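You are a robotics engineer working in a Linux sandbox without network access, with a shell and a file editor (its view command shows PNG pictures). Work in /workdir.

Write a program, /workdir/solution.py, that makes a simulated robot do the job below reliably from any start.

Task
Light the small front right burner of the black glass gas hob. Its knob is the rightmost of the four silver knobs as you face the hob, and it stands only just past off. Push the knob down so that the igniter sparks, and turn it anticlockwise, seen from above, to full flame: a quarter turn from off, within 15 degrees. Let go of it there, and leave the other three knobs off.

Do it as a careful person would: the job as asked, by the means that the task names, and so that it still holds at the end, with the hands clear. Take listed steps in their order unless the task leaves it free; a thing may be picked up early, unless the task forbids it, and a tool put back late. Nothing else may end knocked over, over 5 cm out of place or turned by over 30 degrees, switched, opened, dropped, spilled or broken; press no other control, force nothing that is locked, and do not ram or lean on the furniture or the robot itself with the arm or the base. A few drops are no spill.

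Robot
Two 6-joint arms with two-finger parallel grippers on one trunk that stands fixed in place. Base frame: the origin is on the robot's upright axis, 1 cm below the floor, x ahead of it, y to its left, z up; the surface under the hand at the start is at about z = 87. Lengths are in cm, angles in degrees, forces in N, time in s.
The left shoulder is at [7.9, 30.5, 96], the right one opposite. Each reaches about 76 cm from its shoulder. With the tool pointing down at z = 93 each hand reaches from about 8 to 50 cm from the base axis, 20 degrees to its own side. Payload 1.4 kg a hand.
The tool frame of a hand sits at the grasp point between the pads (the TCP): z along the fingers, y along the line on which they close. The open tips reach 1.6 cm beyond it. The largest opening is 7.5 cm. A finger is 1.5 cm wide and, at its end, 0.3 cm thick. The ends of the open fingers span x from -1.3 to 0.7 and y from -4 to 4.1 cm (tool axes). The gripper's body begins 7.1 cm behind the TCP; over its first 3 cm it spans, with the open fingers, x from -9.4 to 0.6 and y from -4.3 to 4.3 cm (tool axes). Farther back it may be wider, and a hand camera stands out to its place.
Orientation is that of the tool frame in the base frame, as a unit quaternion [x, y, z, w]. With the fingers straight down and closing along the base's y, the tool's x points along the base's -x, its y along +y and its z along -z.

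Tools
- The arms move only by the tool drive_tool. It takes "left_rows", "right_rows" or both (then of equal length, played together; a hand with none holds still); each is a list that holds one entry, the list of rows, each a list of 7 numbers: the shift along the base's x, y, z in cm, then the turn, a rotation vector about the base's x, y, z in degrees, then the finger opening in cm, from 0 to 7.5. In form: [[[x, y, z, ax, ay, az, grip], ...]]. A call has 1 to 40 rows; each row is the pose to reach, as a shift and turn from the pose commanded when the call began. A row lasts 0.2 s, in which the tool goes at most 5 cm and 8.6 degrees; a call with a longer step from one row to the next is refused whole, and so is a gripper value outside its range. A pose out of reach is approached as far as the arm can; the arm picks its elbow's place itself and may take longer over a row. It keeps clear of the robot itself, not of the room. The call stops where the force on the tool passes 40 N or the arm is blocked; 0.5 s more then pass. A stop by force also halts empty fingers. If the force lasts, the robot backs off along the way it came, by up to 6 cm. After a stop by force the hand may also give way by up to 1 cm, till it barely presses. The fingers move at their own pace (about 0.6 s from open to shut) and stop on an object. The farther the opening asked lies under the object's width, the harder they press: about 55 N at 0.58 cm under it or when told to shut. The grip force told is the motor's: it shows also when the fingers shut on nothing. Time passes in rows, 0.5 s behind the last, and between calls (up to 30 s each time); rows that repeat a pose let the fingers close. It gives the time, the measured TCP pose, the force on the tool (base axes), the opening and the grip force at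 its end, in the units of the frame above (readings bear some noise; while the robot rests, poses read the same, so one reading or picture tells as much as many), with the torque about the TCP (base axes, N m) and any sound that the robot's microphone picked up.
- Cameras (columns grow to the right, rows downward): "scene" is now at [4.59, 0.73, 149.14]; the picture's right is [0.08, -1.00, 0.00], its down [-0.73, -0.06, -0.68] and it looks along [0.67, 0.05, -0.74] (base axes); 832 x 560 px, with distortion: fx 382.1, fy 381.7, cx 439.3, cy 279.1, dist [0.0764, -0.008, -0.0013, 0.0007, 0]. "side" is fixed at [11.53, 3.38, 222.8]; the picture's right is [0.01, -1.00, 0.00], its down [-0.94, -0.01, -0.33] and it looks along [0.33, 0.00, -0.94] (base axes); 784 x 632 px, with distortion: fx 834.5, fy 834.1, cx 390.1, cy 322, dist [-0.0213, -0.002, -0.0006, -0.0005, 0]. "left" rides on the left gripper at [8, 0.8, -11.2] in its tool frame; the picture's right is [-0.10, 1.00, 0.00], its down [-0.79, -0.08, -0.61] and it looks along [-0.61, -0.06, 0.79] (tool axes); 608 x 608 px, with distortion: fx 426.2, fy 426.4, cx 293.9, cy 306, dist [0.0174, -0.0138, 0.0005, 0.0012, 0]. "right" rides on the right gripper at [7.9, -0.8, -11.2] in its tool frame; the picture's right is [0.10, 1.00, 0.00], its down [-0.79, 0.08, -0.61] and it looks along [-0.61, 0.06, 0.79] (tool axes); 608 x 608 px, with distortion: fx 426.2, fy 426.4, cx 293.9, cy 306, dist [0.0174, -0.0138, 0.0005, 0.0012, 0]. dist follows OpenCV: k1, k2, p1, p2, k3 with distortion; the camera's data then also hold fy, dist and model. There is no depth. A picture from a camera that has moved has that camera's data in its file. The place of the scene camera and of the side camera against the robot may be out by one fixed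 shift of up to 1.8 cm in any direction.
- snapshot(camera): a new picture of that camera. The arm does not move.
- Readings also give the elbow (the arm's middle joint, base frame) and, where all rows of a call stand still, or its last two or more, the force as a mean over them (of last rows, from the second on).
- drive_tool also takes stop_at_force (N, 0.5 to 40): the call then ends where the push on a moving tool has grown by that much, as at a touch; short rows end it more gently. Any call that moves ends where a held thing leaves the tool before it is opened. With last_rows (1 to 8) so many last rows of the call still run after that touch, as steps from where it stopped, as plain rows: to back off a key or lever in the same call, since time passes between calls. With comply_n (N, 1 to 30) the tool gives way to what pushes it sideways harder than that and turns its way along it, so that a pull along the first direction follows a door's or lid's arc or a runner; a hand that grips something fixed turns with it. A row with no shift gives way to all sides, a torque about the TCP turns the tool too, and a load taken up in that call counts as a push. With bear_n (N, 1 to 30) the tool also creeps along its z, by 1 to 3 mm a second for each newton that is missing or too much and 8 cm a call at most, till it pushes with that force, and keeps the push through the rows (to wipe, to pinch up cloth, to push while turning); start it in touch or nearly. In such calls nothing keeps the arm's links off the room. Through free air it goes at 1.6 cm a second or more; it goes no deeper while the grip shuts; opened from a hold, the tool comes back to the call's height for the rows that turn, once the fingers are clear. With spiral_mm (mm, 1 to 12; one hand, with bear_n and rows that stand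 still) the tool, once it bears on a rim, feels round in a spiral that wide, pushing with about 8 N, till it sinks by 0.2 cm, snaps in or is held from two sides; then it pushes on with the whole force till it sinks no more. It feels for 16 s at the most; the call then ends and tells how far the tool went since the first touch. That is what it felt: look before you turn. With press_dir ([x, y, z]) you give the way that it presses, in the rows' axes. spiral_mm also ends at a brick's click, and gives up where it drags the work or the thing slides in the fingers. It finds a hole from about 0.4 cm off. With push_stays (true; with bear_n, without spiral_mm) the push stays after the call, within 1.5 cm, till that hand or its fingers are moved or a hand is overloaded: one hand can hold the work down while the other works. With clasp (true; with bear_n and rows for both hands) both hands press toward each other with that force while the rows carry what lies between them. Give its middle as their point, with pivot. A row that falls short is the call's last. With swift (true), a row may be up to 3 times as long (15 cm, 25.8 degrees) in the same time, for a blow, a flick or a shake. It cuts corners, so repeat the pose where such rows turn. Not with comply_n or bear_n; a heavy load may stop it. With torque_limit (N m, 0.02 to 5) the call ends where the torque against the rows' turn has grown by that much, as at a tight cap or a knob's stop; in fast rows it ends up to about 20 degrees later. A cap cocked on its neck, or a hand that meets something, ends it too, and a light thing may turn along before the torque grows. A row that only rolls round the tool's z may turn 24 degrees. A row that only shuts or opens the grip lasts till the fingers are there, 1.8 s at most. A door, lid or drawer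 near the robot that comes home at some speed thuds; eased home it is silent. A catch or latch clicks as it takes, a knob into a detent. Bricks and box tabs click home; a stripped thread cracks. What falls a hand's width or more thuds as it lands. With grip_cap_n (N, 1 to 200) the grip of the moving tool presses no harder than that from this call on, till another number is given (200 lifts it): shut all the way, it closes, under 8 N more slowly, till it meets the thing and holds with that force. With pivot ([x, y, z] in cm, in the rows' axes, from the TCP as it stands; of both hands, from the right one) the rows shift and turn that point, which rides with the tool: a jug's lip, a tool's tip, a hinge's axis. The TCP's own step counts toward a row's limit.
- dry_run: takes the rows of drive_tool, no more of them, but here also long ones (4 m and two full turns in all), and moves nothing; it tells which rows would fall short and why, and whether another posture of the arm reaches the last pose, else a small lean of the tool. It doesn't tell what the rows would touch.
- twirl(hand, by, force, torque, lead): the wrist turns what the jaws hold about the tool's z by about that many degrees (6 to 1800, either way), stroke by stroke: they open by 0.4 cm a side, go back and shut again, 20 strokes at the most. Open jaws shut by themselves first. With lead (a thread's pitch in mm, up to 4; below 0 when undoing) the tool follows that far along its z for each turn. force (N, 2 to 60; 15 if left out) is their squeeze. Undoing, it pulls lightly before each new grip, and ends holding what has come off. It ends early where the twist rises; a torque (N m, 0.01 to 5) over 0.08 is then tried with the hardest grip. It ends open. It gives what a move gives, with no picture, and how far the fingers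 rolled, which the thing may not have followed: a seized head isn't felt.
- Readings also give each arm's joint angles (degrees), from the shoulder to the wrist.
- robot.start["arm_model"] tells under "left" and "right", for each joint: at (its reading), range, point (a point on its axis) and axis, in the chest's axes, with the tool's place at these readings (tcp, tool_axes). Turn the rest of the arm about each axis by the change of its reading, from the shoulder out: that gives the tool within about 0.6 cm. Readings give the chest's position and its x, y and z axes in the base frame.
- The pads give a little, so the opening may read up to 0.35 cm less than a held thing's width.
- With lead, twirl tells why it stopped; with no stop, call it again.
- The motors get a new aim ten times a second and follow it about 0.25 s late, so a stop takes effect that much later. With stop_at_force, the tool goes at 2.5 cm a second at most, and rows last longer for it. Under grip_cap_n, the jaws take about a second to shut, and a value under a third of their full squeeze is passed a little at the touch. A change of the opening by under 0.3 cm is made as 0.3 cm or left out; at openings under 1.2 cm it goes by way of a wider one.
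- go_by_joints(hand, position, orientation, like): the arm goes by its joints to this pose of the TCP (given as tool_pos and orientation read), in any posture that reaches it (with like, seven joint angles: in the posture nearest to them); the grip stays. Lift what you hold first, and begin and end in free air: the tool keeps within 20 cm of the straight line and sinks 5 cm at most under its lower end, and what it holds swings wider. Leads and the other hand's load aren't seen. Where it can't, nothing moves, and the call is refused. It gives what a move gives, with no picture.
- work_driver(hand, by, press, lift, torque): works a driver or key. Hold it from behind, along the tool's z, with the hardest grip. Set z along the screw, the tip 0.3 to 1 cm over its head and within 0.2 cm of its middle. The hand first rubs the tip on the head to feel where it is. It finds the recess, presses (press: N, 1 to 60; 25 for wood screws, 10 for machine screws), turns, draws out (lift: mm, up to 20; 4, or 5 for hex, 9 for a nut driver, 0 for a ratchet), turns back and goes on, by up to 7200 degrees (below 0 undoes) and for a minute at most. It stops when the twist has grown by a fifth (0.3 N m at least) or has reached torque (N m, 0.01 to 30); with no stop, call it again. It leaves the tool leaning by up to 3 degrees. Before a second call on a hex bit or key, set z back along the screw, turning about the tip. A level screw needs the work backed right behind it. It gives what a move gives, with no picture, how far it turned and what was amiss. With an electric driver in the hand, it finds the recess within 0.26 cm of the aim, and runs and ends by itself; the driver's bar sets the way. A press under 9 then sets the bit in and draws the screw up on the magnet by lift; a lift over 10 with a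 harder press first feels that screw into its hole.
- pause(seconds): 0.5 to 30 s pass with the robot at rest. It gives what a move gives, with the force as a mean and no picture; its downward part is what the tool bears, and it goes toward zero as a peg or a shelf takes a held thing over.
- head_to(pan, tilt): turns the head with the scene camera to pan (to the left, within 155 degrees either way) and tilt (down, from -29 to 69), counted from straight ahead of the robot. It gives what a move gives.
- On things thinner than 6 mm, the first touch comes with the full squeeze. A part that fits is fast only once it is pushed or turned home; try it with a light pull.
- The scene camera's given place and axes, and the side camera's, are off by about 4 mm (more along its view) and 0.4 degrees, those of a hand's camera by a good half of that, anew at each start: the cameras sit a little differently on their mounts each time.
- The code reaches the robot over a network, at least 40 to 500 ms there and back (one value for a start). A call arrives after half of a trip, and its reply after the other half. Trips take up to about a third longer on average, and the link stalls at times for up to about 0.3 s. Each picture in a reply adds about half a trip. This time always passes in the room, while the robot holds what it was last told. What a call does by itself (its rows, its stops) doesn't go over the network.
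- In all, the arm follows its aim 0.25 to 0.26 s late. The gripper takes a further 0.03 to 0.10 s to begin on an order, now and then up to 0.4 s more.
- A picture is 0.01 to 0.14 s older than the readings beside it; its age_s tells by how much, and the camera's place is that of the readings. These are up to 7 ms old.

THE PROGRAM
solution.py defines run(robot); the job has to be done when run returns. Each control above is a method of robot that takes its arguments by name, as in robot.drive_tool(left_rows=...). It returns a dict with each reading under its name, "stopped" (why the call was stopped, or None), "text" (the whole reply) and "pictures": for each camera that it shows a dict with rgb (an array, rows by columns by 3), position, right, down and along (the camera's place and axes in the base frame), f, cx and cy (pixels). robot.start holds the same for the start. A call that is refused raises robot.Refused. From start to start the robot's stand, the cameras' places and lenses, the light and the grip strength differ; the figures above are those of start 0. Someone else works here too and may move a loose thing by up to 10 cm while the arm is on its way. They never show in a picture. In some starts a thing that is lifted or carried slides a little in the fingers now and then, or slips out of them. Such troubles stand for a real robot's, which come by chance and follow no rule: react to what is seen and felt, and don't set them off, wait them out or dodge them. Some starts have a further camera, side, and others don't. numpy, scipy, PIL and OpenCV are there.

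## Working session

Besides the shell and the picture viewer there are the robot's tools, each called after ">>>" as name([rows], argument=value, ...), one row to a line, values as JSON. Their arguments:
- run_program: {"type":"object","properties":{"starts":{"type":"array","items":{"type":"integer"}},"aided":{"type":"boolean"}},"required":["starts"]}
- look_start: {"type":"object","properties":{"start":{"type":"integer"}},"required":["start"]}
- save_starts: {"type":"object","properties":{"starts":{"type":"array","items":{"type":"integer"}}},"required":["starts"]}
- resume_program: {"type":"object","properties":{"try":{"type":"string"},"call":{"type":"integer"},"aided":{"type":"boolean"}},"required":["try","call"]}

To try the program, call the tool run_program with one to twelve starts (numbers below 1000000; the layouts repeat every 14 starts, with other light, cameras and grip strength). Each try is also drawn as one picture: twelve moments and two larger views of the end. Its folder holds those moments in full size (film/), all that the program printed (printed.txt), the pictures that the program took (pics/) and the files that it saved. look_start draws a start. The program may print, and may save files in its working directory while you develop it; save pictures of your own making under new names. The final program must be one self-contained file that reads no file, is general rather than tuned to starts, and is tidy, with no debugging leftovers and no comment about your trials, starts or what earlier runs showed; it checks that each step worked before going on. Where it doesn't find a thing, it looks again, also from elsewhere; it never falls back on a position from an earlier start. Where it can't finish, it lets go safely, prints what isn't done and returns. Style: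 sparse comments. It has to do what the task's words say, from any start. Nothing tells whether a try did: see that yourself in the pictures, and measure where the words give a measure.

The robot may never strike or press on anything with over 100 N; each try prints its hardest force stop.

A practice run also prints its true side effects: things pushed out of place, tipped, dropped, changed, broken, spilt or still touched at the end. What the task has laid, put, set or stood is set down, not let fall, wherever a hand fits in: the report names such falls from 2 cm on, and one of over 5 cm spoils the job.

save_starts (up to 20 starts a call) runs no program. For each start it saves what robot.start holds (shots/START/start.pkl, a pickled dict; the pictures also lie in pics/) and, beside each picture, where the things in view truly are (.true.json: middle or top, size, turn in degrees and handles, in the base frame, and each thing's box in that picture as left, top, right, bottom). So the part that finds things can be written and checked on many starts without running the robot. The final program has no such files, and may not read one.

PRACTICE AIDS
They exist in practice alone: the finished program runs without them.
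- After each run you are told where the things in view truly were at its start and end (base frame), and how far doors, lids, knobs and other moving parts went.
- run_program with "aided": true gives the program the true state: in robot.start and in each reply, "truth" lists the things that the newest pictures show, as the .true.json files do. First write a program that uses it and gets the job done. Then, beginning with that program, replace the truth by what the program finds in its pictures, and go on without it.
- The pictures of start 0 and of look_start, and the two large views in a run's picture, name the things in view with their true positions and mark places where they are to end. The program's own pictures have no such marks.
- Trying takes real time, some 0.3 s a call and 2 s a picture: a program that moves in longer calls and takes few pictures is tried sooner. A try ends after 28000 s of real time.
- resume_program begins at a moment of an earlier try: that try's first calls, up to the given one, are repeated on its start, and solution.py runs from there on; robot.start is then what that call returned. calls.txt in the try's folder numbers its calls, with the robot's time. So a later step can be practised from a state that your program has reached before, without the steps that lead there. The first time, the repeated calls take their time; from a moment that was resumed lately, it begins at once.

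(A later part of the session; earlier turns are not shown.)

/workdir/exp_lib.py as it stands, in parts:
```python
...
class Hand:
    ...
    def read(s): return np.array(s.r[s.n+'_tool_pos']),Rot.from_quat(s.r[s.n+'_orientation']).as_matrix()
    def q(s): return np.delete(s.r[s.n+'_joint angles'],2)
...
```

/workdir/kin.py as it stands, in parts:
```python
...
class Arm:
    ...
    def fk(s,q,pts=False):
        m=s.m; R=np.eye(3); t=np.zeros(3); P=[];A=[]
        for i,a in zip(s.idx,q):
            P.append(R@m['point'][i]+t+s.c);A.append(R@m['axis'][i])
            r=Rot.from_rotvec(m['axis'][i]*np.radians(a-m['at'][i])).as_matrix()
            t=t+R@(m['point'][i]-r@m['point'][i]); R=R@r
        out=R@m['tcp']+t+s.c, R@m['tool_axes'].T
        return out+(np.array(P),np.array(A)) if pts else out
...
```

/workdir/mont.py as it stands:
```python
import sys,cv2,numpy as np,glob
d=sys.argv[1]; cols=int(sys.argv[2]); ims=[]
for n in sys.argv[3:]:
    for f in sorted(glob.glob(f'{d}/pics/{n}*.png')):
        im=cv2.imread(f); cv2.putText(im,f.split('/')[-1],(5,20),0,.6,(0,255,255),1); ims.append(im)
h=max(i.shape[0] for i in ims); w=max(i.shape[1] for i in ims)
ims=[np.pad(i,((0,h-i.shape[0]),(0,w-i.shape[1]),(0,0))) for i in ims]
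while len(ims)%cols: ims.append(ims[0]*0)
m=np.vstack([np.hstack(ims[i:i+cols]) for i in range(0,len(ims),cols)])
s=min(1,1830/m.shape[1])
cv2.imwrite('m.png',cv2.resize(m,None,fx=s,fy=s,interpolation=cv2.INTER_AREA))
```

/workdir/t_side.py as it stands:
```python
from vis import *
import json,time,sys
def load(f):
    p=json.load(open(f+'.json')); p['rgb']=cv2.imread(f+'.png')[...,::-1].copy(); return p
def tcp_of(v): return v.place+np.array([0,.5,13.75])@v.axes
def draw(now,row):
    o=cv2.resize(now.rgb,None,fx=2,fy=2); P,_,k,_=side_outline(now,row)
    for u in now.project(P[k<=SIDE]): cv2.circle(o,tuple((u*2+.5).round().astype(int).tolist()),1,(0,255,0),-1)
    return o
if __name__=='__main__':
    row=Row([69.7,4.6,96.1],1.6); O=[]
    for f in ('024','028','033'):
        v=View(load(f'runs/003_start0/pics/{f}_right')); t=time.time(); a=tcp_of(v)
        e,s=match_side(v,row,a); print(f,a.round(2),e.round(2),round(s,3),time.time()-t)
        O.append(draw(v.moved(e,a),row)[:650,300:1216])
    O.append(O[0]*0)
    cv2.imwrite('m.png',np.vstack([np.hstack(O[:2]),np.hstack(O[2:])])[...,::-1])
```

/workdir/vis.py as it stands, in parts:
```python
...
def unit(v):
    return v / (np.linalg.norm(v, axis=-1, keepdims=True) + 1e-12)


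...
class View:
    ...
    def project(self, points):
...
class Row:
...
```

>>> run_program(starts=[0], aided=true)

```text
start 0: the program ran to its end; ended at 112 s after 82 calls; force stops 0; side effects: none; picture: runs/005_start0/film.png
truly, at the start (base frame, cm): small burner knob middle [69.7, 4.6, 94.9], turned to 12.0 degrees (shut 0.0, open 180.0); measuring jug middle [42.0, -55.9, 94.2], turned -88.0 degrees; left middle cupboard door middle [34.4, 34.2, 49.7], turned to 0.0 degrees (shut 0.0, open 108.0); left right cupboard door middle [36.3, -35.1, 49.7], turned to 0.0 degrees (shut 0.0, open 108.0); battery drawer middle [69.2, 40.3, 88.6], slid to 0.0 (shut 0.0, open 8.2); wok burner knob top middle [69.2, 22.9, 93.6], slid to -0.0 (shut 0.0, open 0.3); wok burner knob middle [69.2, 22.9, 94.9], turned to 0.0 degrees (shut 0.0, open 180.0)
truly, at the end (base frame, cm): small burner knob middle [69.7, 4.6, 94.9], turned to 90.0 degrees (shut 0.0, open 180.0); small burner knob top middle [69.7, 4.6, 93.6], slid to -0.0 (shut 0.0, open 0.3); back right burner knob middle [69.6, 10.7, 94.9], turned to 0.0 degrees (shut 0.0, open 180.0); back right burner knob top middle [69.6, 10.7, 93.6], slid to -0.0 (shut 0.0, open 0.3); back left burner knob middle [69.4, 16.8, 94.9], turned to 0.0 degrees (shut 0.0, open 180.0); back left burner knob top middle [69.4, 16.8, 93.6], slid to -0.0 (shut 0.0, open 0.3); small burner cap middle [82.1, 11.7, 95.4], turned -88.0 degrees; wok burner knob middle [69.2, 22.9, 94.9], turned to 0.0 degrees (shut 0.0, open 180.0); pan support middle [82.1, 11.7, 95.4], turned -90.0 degrees; wok burner knob top middle [69.2, 22.9, 93.6], slid to -0.0 (shut 0.0, open 0.3); left middle cupboard door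 middle [34.4, 34.2, 49.7], turned to 0.0 degrees (shut 0.0, open 108.0); gas hob middle [90.9, 23.4, 90.9], turned -88.0 degrees; battery drawer middle [69.2, 40.3, 88.6], slid to 0.0 (shut 0.0, open 8.2); wok burner cap middle [77.8, 39.3, 96.4], turned -88.0 degrees; ring-shaped outer burner cap middle [77.8, 39.3, 95.9], turned -88.0 degrees; wok burner crown middle [77.8, 39.3, 95.4], turned -88.0 degrees
truly, parts that move: small burner knob turns from 0 (shut) to 180 (open) degrees: 12 at the start, 12 to 90 on the way, 90 at the end; left middle cupboard door turns from 0 (shut) to 108 (open) degrees: 0 at the start, 0 to 0 on the way, 0 at the end; left right cupboard door turns from 0 (shut) to 108 (open) degrees: 0 at the start, 0 to 0 on the way, 0 at the end; battery drawer slides from 0 (shut) to 82 (open) mm: 0 at the start, 0 to 0 on the way, 0 at the end; wok burner knob top slides from 0 (shut) to 3 (open) mm: -0 at the start, -0 to -0 on the way, -0 at the end; wok burner knob turns from 0 (shut) to 180 (open) degrees: 0 at the start, 0 to 0 on the way, 0 at the end; small burner knob top slides from 0 (shut) to 3 (open) mm: -0 at the start, -0 to 3 on the way, -0 at the end; back right burner knob turns from 0 (shut) to 180 (open) degrees: 0 at the start, 0 to 0 on the way, 0 at the end
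 read [61.79  0.51 98.58] [25.1  4.6  0.3] F [0.5, -0.4, 2.0] T [-0.04, 0.11, 0.05] g 5.6 0.2 q [ 29.8  37.1  95.5 -38.   94.7   0.6] None {}
     lower p-cmd [ 0.09 -0.09  0.88] q-qc [-0.27 -0.77 -0.5   0.86 -0.34  0.16] tau [-0.33 -1.11 -0.84 -0.37  0.05 -0.02] ikerr 0.00 []
 right t 102.0 cmd [61.7  0.6 97. ] [25.  5.  0.] read [61.89  0.51 97.74] [25.2  4.7  0.2] F [-0.3, 0.1, 2.1] T [-0.03, 0.07, 0.03] g 5.6 0.0 q [ 29.8  38.2  95.7 -39.2  94.7   0.6] None {}
     lower p-cmd [ 0.19 -0.09  0.74] q-qc [-0.27 -0.46 -0.78  0.92 -0.34  0.16] tau [ 0.18 -1.22 -0.84 -0.41 -0.06  0.01] ikerr 0.00 []
 right t 103.6 cmd [61.7  0.6 96.3] [25.  5.  0.] read [61.84  0.49 97.17] [25.1  4.6  0.3] F [-0.2, 0.1, 1.8] T [-0.02, 0.07, 0.05] g 5.6 0.2 q [ 29.8  38.7  96.4 -40.5  94.7   0.6] None {}
     lower p-cmd [ 0.14 -0.11  0.87] q-qc [-0.27 -0.77 -0.51  0.87 -0.34  0.16] tau [ 0.17 -1.04 -0.72 -0.35 -0.08  0.02] ikerr 0.00 []
 right t 105.2 cmd [61.7  0.6 95.6] [25.  5.  0.] read [61.8   0.51 96.29] [25.2  4.7  0.2] F [-0.7, -1.0, 2.1] T [0.0, 0.08, 0.02] g 5.6 0.1 q [ 29.8  39.7  96.9 -41.9  94.7   0.6] None {}
     lower p-cmd [ 0.1  -0.09  0.69] q-qc [-0.27 -0.61 -0.4   0.7  -0.34  0.16] tau [-0.32 -1.23 -0.65 -0.35  0.08  0.01] ikerr 0.00 []
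 right t 106.8 cmd [61.7  0.6 94.9] [25.  5.  0.] read [61.79  0.5  95.83] [25.3  4.7  0.3] F [-0.3, -0.5, 2.5] T [-0.09, 0.16, 0.05] g 5.6 0.1 q [ 29.8  40.2  97.3 -42.9  94.7   0.6] None {}
     lower p-cmd [ 0.09 -0.1   0.93] q-qc [-0.27 -0.97 -0.35  0.91 -0.34  0.16] tau [-0.14 -1.35 -0.83 -0.37  0.01 -0.03] ikerr 0.00 []
 right t 108.5 cmd [61.7  0.6 94.2] [25.  5.  0.] read [61.97  0.57 96.08] [25.1  3.3  0.3] F [-1.6, -1.1, 4.0] T [-0.16, 0.35, 0.02] g 5.6 0.1 q [ 29.9  40.6  97.3 -44.6  94.7   0.6] None {}
     lower p-cmd [ 0.27 -0.03  1.88] q-qc [-0.17 -1.46 -0.65  0.4  -0.34  0.16] tau [-0.11 -2.09 -1.01 -0.45  0.03 -0.01] ikerr 0.00 []
 right t 110.0 cmd [61.7  0.6 93.5] [25.  5.  0.] read [62.02  0.65 96.27] [25.1  2.4  0.4] F [-2.3, -1.8, 5.5] T [-0.34, 0.69, 0.05] g 5.6 0.0 q [ 29.9  40.9  97.4 -46.   94.8   0.6] None {}
     lower p-cmd [0.32 0.05 2.77] q-qc [-0.17 -2.08 -0.81  0.18 -0.24  0.16] tau [-0.25 -2.64 -1.11 -0.38  0.06 -0.04] ikerr 0.00 []
err [-0.73  0.06  0.83  2.21 -1.3   0.71] 0.44457984206455375
 right t 112.0 cmd [ 61.7   0.6 101.5] [25.  5.  0.] read [ 61.75   0.5  100.71] [25.1  5.6  0.2] F [-1.7, -0.1, -2.2] T [0.01, -0.11, 0.08] g 5.6 0.0 q [ 29.9  34.8  93.  -32.2  94.7   0.6] None {}
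```

```bash
cd /workdir; sed -e 's/ikerr 0.00//' -e 's/small burner //g' -e 's/None {}//' runs/005_start0/printed.txt | awk 'NR>2 && NR<47 || /turned|unloaded|opened|heard:|^err/' | cut -c1-190; python3 mont.py runs/005_start0 3 '0[1-9]?_sc' '0[1-9]?_si' '1??_'
```

```text
 right t 7.7 cmd [69.22  4.47 98.4 ] [15. 19.  0.] read [69.24  4.71 99.35] [15.9 18.3  0. ] F [3.8, 3.2, 1.7] T [-0.08, 0.03, 0.08] g 5.6 0.1 q [ 31.9  68.4  22.9  17.7 105.2   5.2] 
err [-0.08  0.67  0.09  2.38 -0.54  0.78] 0.6343515950182121
 right t 10.3 cmd [69.26  3.74 97.01] [15. 19.  0.] read [69.18  3.91 96.19] [15.4 19.8 -0.2] F [7.7, 6.7, 1.4] T [-0.04, 0.04, 0.0] g 5.6 0.0 q [ 31.4  64.8  35.9   9.8 105.    5.3] 
miss [-0.12  0.11  0.78]
 right t 11.5 cmd [69.35  3.65 97.34] [15. 19.  0.] read [69.15  3.85 96.13] [15.2 20.1 -0.4] F [0.8, 1.2, -2.4] T [0.01, -0.04, -0.03] g 5.6 0.1 q [ 31.3  64.8  35.9  10.2 105.    5.3] 
miss [-0.15  0.05  0.72]
 right t 12.7 cmd [69.47  3.61 97.16] [15. 19.  0.] read [69.31  3.75 96.54] [15.3 19.7 -0.2] F [-3.2, -1.9, -1.6] T [0.01, -0.01, -0.04] g 5.6 0.0 q [ 31.2  64.8  35.2  10.3 105.    5.3] 
miss [ 0.01 -0.05  1.13]
 right t 14.1 cmd [69.46  3.65 96.25] [15. 19.  0.] read [69.4   3.84 96.34] [15.3 19.2 -0. ] F [3.9, 2.7, 1.2] T [-0.04, 0.05, -0.01] g 5.6 0.1 q [ 31.2  64.8  36.1   9.  105.    5.3] 
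miss [0.1  0.04 0.93]
 right t 15.5 cmd [69.37  3.61 95.51] [15. 19.  0.] read [69.16  3.68 94.27] [15.1 20.4 -0.4] F [0.7, 0.9, -0.3] T [0.01, 0.05, 0.0] g 5.6 0.1 q [ 31.2  64.6  40.3   6.3 105.    5.3] 
miss [-0.14 -0.12 -1.14]
 right t 17.1 cmd [69.37  3.61 95.51] [15. 19.  0.] read [69.14  3.9  94.35] [15.6 19.8 -0.2] F [5.7, 3.5, -0.5] T [-0.09, -0.06, 0.02] g 3.72 54.5 q [ 31.3  64.3  41.2   5.  104.8   5.3] 
      p-cmd [-0.23  0.29 -1.16] q-qc [ 0.2   0.53  1.   -0.75 -0.39 -0.06] tau [ 0.3   0.23 -0.65 -0.73 -0.23 -0.02]  []
[('knob', 12.3), ('ktop', -0.0)]
 right t 18.8 cmd [68.67  3.73 92.19] [15.6 22.8 -0.9] read [69.02  4.05 94.24] [15.8 20.  -0.2] F [2.3, 1.2, 1.6] T [-0.06, -0.01, 0.02] g 3.72 55.2 q [ 31.4  64.3  41.2   5.2 104.6   5.3] 
     2 p-cmd [0.35 0.32 2.05] q-qc [ 0.09 -0.92 -0.57 -1.36  0.15 -0.06] tau [-0.01 -1.13 -1.05 -0.63 -0.04 -0.04]  []
[('knob', 12.4), ('ktop', -0.0)]
 right t 20.2 cmd [68.12  3.51 90.07] [15.6 25.7 -1.5] read [69.05  3.96 94.12] [15.7 20.3 -0.2] F [-9.1, -4.9, 1.8] T [-0.07, -0.12, 0.05] g 3.72 55.0 q [ 31.3  64.7  40.3   6.1 104.5   5.3
     4 p-cmd [0.93 0.45 4.05] q-qc [-0.   -1.5  -2.01 -1.97  0.39 -0.12] tau [ 0.05 -1.12  0.48  0.86  0.3  -0.21]  []
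[('knob', 12.3), ('ktop', -0.0)]
 right t 21.6 cmd [67.51  3.25 87.98] [15.5 28.7 -2.2] read [68.99  4.05 94.03] [15.9 20.5 -0.4] F [-7.8, -4.1, 5.1] T [0.07, -0.17, 0.0] g 3.72 54.4 q [ 31.4  64.8  40.3   6.1 104.4   5.2] 
     6 p-cmd [1.48 0.8  6.05] q-qc [ 0.1  -2.38 -2.55 -3.47  0.63 -0.29] tau [ 0.07 -3.55 -1.34 -0.11  0.3  -0.06]  []
[('knob', 12.3), ('ktop', 0.01)]
 right t 23.0 cmd [66.83  2.95 85.94] [15.5 31.6 -2.9] read [68.98  4.06 93.8 ] [16.  20.8 -0.4] F [-8.6, -4.5, 6.3] T [0.12, -0.16, 0.03] g 3.72 55.2 q [ 31.4  65.   40.2   6.3 104.4   5.2]
     8 p-cmd [2.15 1.11 7.86] q-qc [ 0.1  -3.17 -3.2  -4.78  0.96 -0.35] tau [ 0.12 -4.36 -1.77 -0.25  0.29 -0.03]  ['heard: click']
[('knob', 12.2), ('ktop', 0.16)]
 right t 24.4 cmd [66.08  2.61 83.93] [15.3 34.6 -3.6] read [68.98  3.99 93.6 ] [16.  20.8 -0.5] F [-3.9, -1.2, 9.5] T [0.13, -0.24, 0.05] g 3.72 54.2 q [ 31.4  64.9  40.9   5.8 104.3   5.1]
     10 p-cmd [2.9  1.38 9.67] q-qc [ 0.1  -4.25 -3.04 -6.78  1.2  -0.52] tau [ 0.62 -6.77 -4.06 -1.7   0.06  0.03]  []
[('knob', 12.3), ('ktop', 0.3)]
 right t 25.9 cmd [65.27  2.24 81.98] [15.1 37.6 -4.3] read [68.92  4.01 93.49] [16.1 20.7 -0.5] F [-7.5, -4.4, 9.7] T [0.03, -0.24, 0.05] g 3.72 54.8 q [ 31.4  64.6  41.8   4.9 104.3   5. ]
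     12 p-cmd [ 3.65  1.77 11.51] q-qc [ 0.1  -5.53 -2.68 -9.19  1.54 -0.69] tau [-0.17 -6.73 -3.43 -1.09  0.4  -0.15]  []
[('knob', 12.3), ('ktop', 0.3)]
 right t 29.3 cmd [65.77  1.38 82.  ] [42.  37.5  4.2] read [69.35  3.54 93.45] [40.3 20.7  0.2] F [-9.0, -4.7, 10.6] T [0.24, -0.15, -0.01] g 3.72 54.4 q [24.9 65.4 40.2  5.8 75.5 -5.4] 
     turned p-cmd [ 3.58  2.16 11.45] q-qc [ 0.11 -4.98 -3.76 -8.6  -0.93  1.03] tau [ 0.03 -7.35 -3.69 -1.11 -0.47  0.18]  []
[('knob', 36.4), ('ktop', 0.3)]
 right t 32.1 cmd [69.25  3.7  94.35] [41.6 19.8 -0.2] read [69.42  3.69 94.23] [40.9 18.7 -0.1] F [0.1, 0.1, 0.3] T [0.03, 0.05, -0.01] g 3.72 54.2 q [24.8 64.2 42.5  2.7 74.8 -5.4] 
     unloaded p-cmd [ 0.17 -0.01 -0.12] q-qc [ 0.01 -0.29  1.8  -2.73  0.55  0.61] tau [ 0.02 -0.18 -0.12 -0.05 -0.01  0.06]  []
[('knob', 36.9), ('ktop', -0.0)]
 right t 33.5 cmd [69.25  3.7  94.35] [41.6 19.8 -0.2] read [69.27  3.63 93.97] [41.  19.4  0.1] F [0.7, 0.4, -1.3] T [0.07, -0.09, -0.07] g 5.6 0.0 q [24.8 64.2 42.6  3.4 74.8 -5.4] 
     opened p-cmd [ 0.02 -0.07 -0.38] q-qc [ 0.01 -0.29  1.9  -2.03  0.55  0.61] tau [-0.05  0.78  0.37  0.06  0.09  0.01]  []
[('knob', 36.9), ('ktop', -0.0)]
 right t 34.9 cmd [68.49  3.05 97.35] [41.6 19.8 -0.2] read [68.52  3.1  95.78] [41.6 20.9  0.5] F [-4.1, 0.0, -3.1] T [0.02, -0.09, -0.1] g 5.6 0.2 q [24.6 61.4 42.6  7.7 74.1 -5.7] 
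[('knob', 36.9), ('ktop', -0.0)]
err [-0.02  0.35  0.16  2.38 -0.57  0.42] 0.6548506601461179
     8 p-cmd [2.2  0.85 7.98] q-qc [-0.06 -3.92 -1.46 -6.48  1.1  -0.94] tau [-0.6  -4.25 -2.17 -0.64  0.49 -0.27]  ['heard: click']
     turned p-cmd [ 3.63  1.98 11.63] q-qc [ 0.07 -5.43 -2.9  -9.36 -0.57  0.5 ] tau [ 0.42 -6.83 -3.47 -1.02 -0.39  0.08]  []
     unloaded p-cmd [ 0.29 -0.13 -0.08] q-qc [-0.05  0.5  -0.4  -0.42  0.84 -0.09] tau [ 0.17 -0.01  0.94  0.94 -0.22  0.08]  []
     opened p-cmd [ 0.29 -0.17 -0.09] q-qc [-0.05  0.3  -0.2  -0.52  0.94 -0.09] tau [ 0.45  0.4   0.31  0.16 -0.12  0.03]  []
err [-0.05  0.28  0.21  2.38 -0.38  0.33] 0.6060948122549936
     8 p-cmd [2.15 0.84 8.04] q-qc [-0.04 -3.19 -3.26 -4.98  1.18 -0.57] tau [-0.47 -4.01 -1.68 -0.18  0.39 -0.06]  ['heard: click']
     10 p-cmd [2.85 1.28 9.82] q-qc [ 0.06 -4.48 -2.42 -7.9   1.53 -0.83] tau [-0.16 -6.65 -3.94 -1.55  0.28 -0.13]  ['heard: click']
     turned p-cmd [ 3.53  2.07 11.7 ] q-qc [ 0.07 -4.6  -4.64 -8.21 -0.72  0.83] tau [-0.36 -7.86 -4.72 -1.86 -0.22  0.11]  []
     unloaded p-cmd [ 0.28 -0.02 -0.14] q-qc [ 0.05 -0.12  1.71 -2.9   0.6   0.41] tau [ 0.6   0.38  0.78  0.71 -0.41  0.26]  []
     opened p-cmd [ 0.07 -0.11 -0.6 ] q-qc [-0.05 -0.12  1.71 -1.7   0.6   0.41] tau [ 0.39  1.19  0.98  0.53 -0.1   0.07]  []
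err [-0.73  0.06  0.83  2.21 -1.3   0.71] 0.44457984206455375
```

View /workdir/m.png

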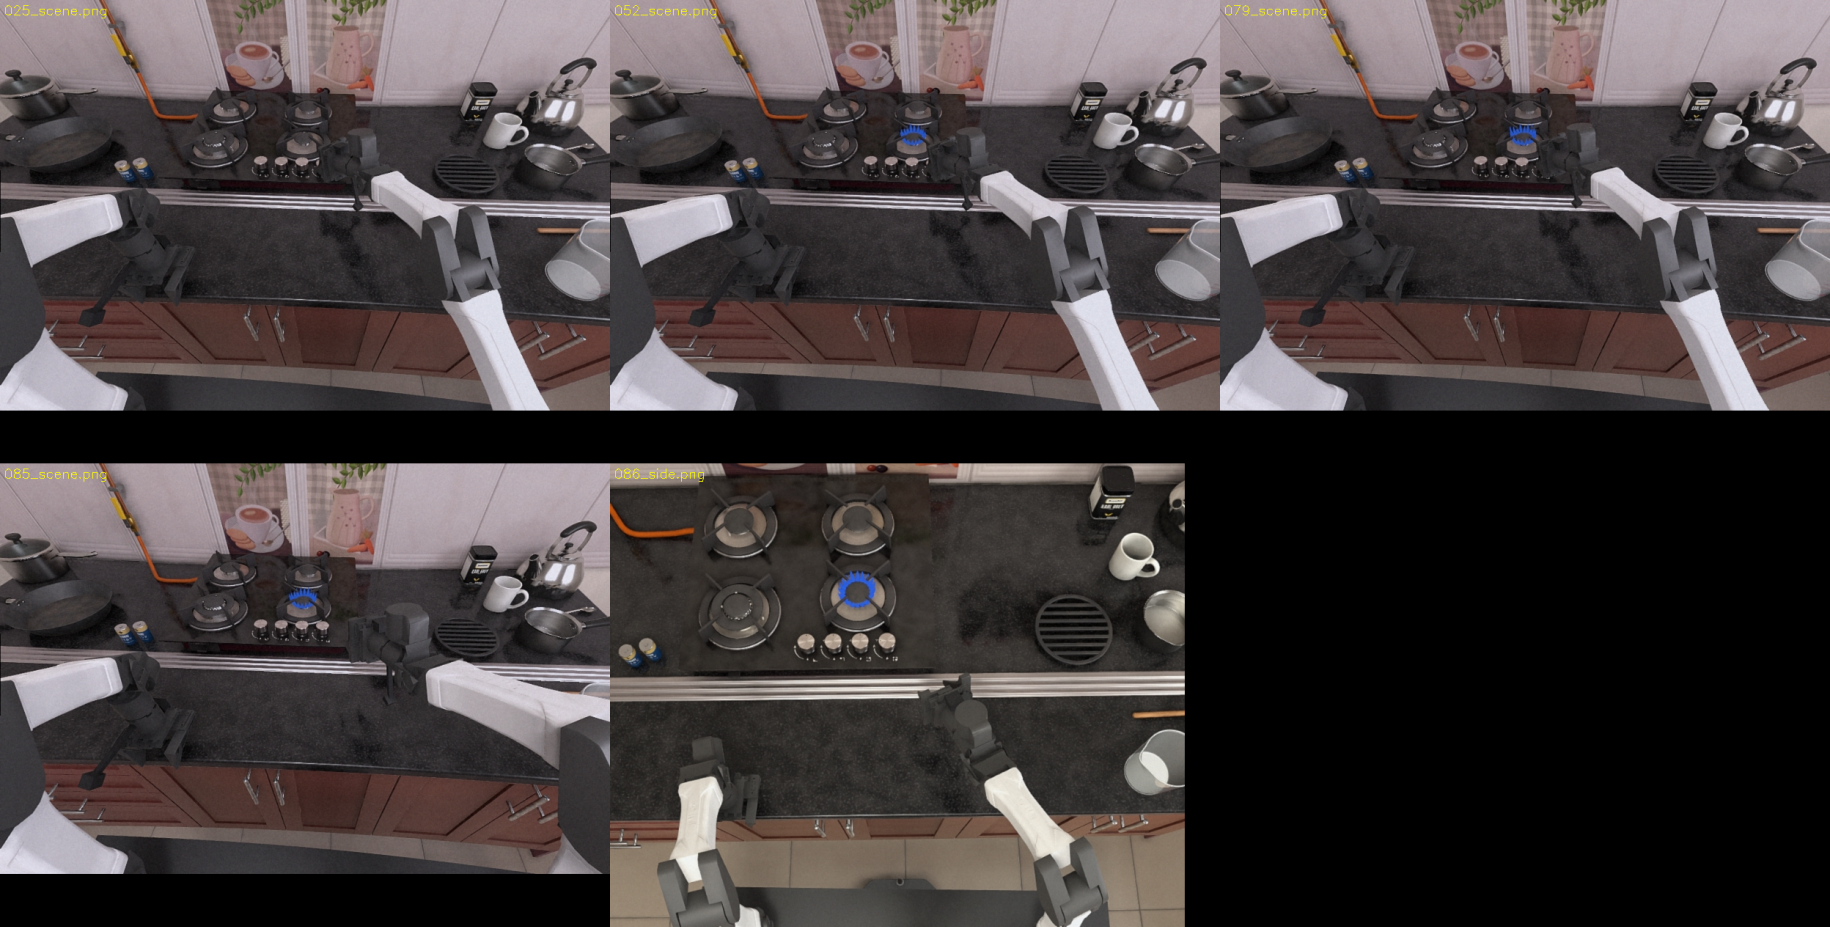

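```bash
cd /workdir; cat > t_f.py <<'E'
from t_side import *
from kin import *
import re
d=pickle.load(open('shots/0/start.pkl','rb')); a=Arm(d,'right')
for l in open('runs/005_start0/printed.txt').read().split('\n')[::9]:
    m=re.search(r'read \[(.*?)\].* q \[(.*?)\]',l)
    if m: p=np.array(m[1].split(),float); q=np.array(m[2].split(),float); print((a.fk(q)[0]-p).round(2),end=' ')
print()
def toolview(d,h,pic=None):
    p=d['pictures'][h]; R=Rot.from_quat(d[h+'_orientation']).as_matrix(); v=View(p)
    return View(pic or p,R.T@(v.place-d[h+'_tool_pos']),v.axes@R)
for s in (0,1,2,3,17):
    dd=pickle.load(open(f'shots/{s}/start.pkl','rb')); v=toolview(dd,'right'); print(s,v.place.round(2),v.axes[2].round(3),v.picture['cx'],dd['chest position'])
v=toolview(d,'right',load('runs/004_start0/pics/047_right'))
o=[]
for y in (-2.8,2.8):
    X,Z=np.meshgrid(np.arange(-5,2,.0125),np.arange(-7,3,.0125),indexing='ij')
    uv=v.project(np.dstack([X,X*0+y,Z])).astype(np.float32); im=(cv2.remap(v.rgb,uv[...,0],uv[...,1],cv2.INTER_CUBIC)/255.)**.5*255
    im[::80]=[0,255,0]; im[:,::80]=[0,255,0]; im[400]=[255,0,0]; im[:,560]=[255,0,0]; o.append(im)
c=[]
for s in (0,1,2,3,14,15,17,29):
    dd=pickle.load(open(f'shots/{s}/start.pkl','rb')); v=toolview(dd,'right'); im=cv2.resize(((v.rgb/255.)**.6*255).astype(np.uint8),None,fx=4,fy=4)
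    r=[]
    for y in (-3.76,3.76):
        u=(v.project(np.array([.6,y,1.6]))*4+1.5).astype(int); cv2.circle(im,tuple(u.tolist()),2,(0,255,0),-1); r.append(im[u[1]-80:u[1]+120,u[0]-100:u[0]+100])
    c.append(np.vstack(r))
cv2.imwrite('m.png',np.vstack([np.hstack(o),np.hstack(c)]).astype(np.uint8)[...,::-1])
E
python3 t_f.py
```

```text
[0.05 0.   0.02] [ 0.03 -0.01 -0.01] [ 0.03  0.02 -0.03] [0.01 0.06 0.03] [ 0.02 -0.    0.01] [ 0.01  0.08 -0.06] [ 0.    0.03 -0.07] [ 0.05 -0.04 -0.01] [-0.    0.04 -0.03] 
0 [  7.96  -0.89 -11.22] [-0.609  0.061  0.791] 293.9 [0.02, 0.02, 96.0]
1 [  7.92  -0.9  -11.24] [-0.609  0.06   0.791] 293.9 [0.01, -0.0, 96.01]
2 [  7.92  -0.86 -11.24] [-0.607  0.059  0.792] 293.9 [0.0, 0.0, 96.01]
3 [  7.91  -0.85 -11.27] [-0.607  0.058  0.792] 293.9 [0.0, -0.0, 96.0]
17 [  7.91  -0.88 -11.3 ] [-0.609  0.061  0.791] 293.9 [-0.0, 0.0, 96.0]
```

View /workdir/m.png

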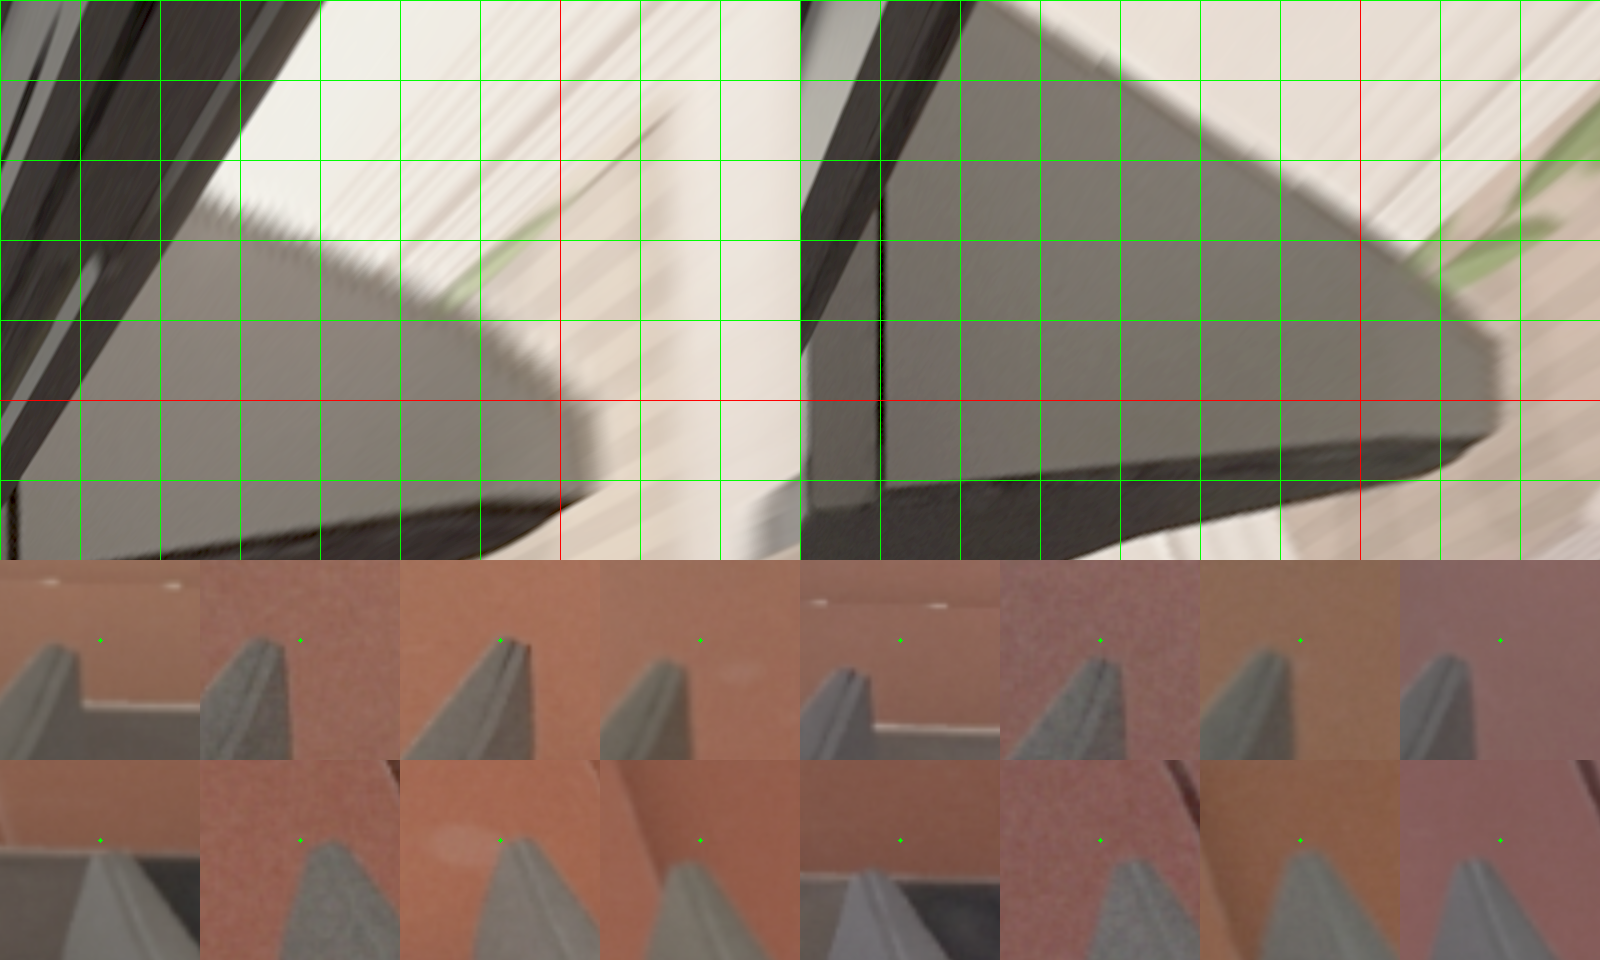

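```bash
cd /workdir; grep -A1 -E "turned|unloaded" runs/005_start0/printed.txt | grep small; cat > obs2.py <<'E'
from kin import *
from vis import *
d=pickle.load(open('shots/0/start.pkl','rb'))
def mount(hand):
    p=d['pictures'][hand]; R=Rot.from_quat(d[hand+'_orientation']).as_matrix()
    return R.T@(p['position']-d[hand+'_tool_pos']), R.T@np.array([p['right'],p['down'],p['along']]).T
O=[]
for hand,K,yaw in (('left',[72.4,6.6,96],4.4),('right',[74.8,-2,96.1],6.9),('right',[69.7,4.6,96.1],1.6),('right',[71.2,-5.1,94.5],-4.1)):
  a=Arm(d,hand); cp,cR=mount(hand); row=Row(K,yaw); K=row.top; sg=1 if hand=='left' else -1
  for wt in (0,1/60):
        def info(q):
            p,R=a.fk(q); v=View(d['pictures'][hand],p+R@cp,(R@cR).T); return p,R,v
        def cost(q):
            p,R,v=info(q); uv=v.project(row.tops); s=v.place-K
            return np.r_[(uv[0]-[294,130])/[60,15],(uv[2,0]-294)*wt,(p[2]-K[2]-8)/.3,np.hypot(*s[:2])/6,(q[4]-90)/40]
        r=least_squares(cost,[25,60,25,40,90,100*sg],bounds=([-60,0,22,-80,10,-105],[60,110,170,80,170,105]))
        p,R,v=info(r.x); s=v.place-K
        print(hand,r.x.round(0),'tcp',(p-K).round(1),'cam',s.round(1),np.degrees(np.arcsin(unit(s)[2])).round(),(Rot.from_matrix(R).as_euler('ZYZ',degrees=True)-[0,90,0]).round())
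        im=v.rgb.copy(); t=np.linspace(0,6.3,40)
        for c in row.tops: cv2.polylines(im,[v.project(c+1.9*np.c_[np.cos(t),np.sin(t),0*t]).astype(np.int32)],True,(0,255,0),2)
        cv2.polylines(im,[v.project(K+row.axes@[12.6,6.7,0]+3.5*np.c_[np.cos(t),np.sin(t),0*t]).astype(np.int32)],True,(0,0,255),2)
        O.append(cv2.resize(im,None,fx=.5,fy=.5))
cv2.imwrite('m.png',np.vstack([np.hstack(O[::2]),np.hstack(O[1::2])])[...,::-1])
E
python3 obs2.py
```

```text
[('small burner knob', 36.4), ('small burner ktop', 0.3)]
[('small burner knob', 36.9), ('small burner ktop', -0.0)]
[('small burner knob', 62.9), ('small burner ktop', 0.3)]
[('small burner knob', 63.8), ('small burner ktop', -0.0)]
[('small burner knob', 87.2), ('small burner ktop', 0.3)]
[('small burner knob', 87.7), ('small burner ktop', -0.0)]
left [ 11.  58.  22.  57.  81. 105.] tcp [-4.7  5.   8. ] cam [-13.2   0.2  17.9] 54.0 [ -23.   47. -114.]
left [ 10.  58.  22.  59.  79. 105.] tcp [-5.4  5.3  8. ] cam [-13.6   0.8  18.3] 53.0 [ -26.   48. -117.]
right [  29.   60.   22.   50.   96. -105.] tcp [-8.1 -0.5  8. ] cam [-11.   -9.4  18.1] 51.0 [  22.   42. -110.]
right [  28.   60.   22.   47.   90. -105.] tcp [-7.  -0.1  8. ] cam [-9.6 -9.8 17.4] 52.0 [  28.   39. -105.]
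right [  37.   58.   22.   55.   97. -105.] tcp [-7.7 -1.   8. ] cam [-9.3 -9.7 18.6] 54.0 [  26.   45. -112.]
right [  34.   59.   22.   51.   90. -105.] tcp [-6.3 -0.3  8. ] cam [ -7.4 -10.1  17.6] 55.0 [  35.   42. -105.]
right [  30.   58.   22.   61.  100. -105.] tcp [-7.1  0.6  8. ] cam [-9.1 -6.8 19.4] 60.0 [  15.   50. -117.]
right [ 28.  59.  22.  55.  93. -97.] tcp [-5.5  1.1  8. ] cam [-8.1 -8.5 17.6] 56.0 [  24.   46. -100.]
```

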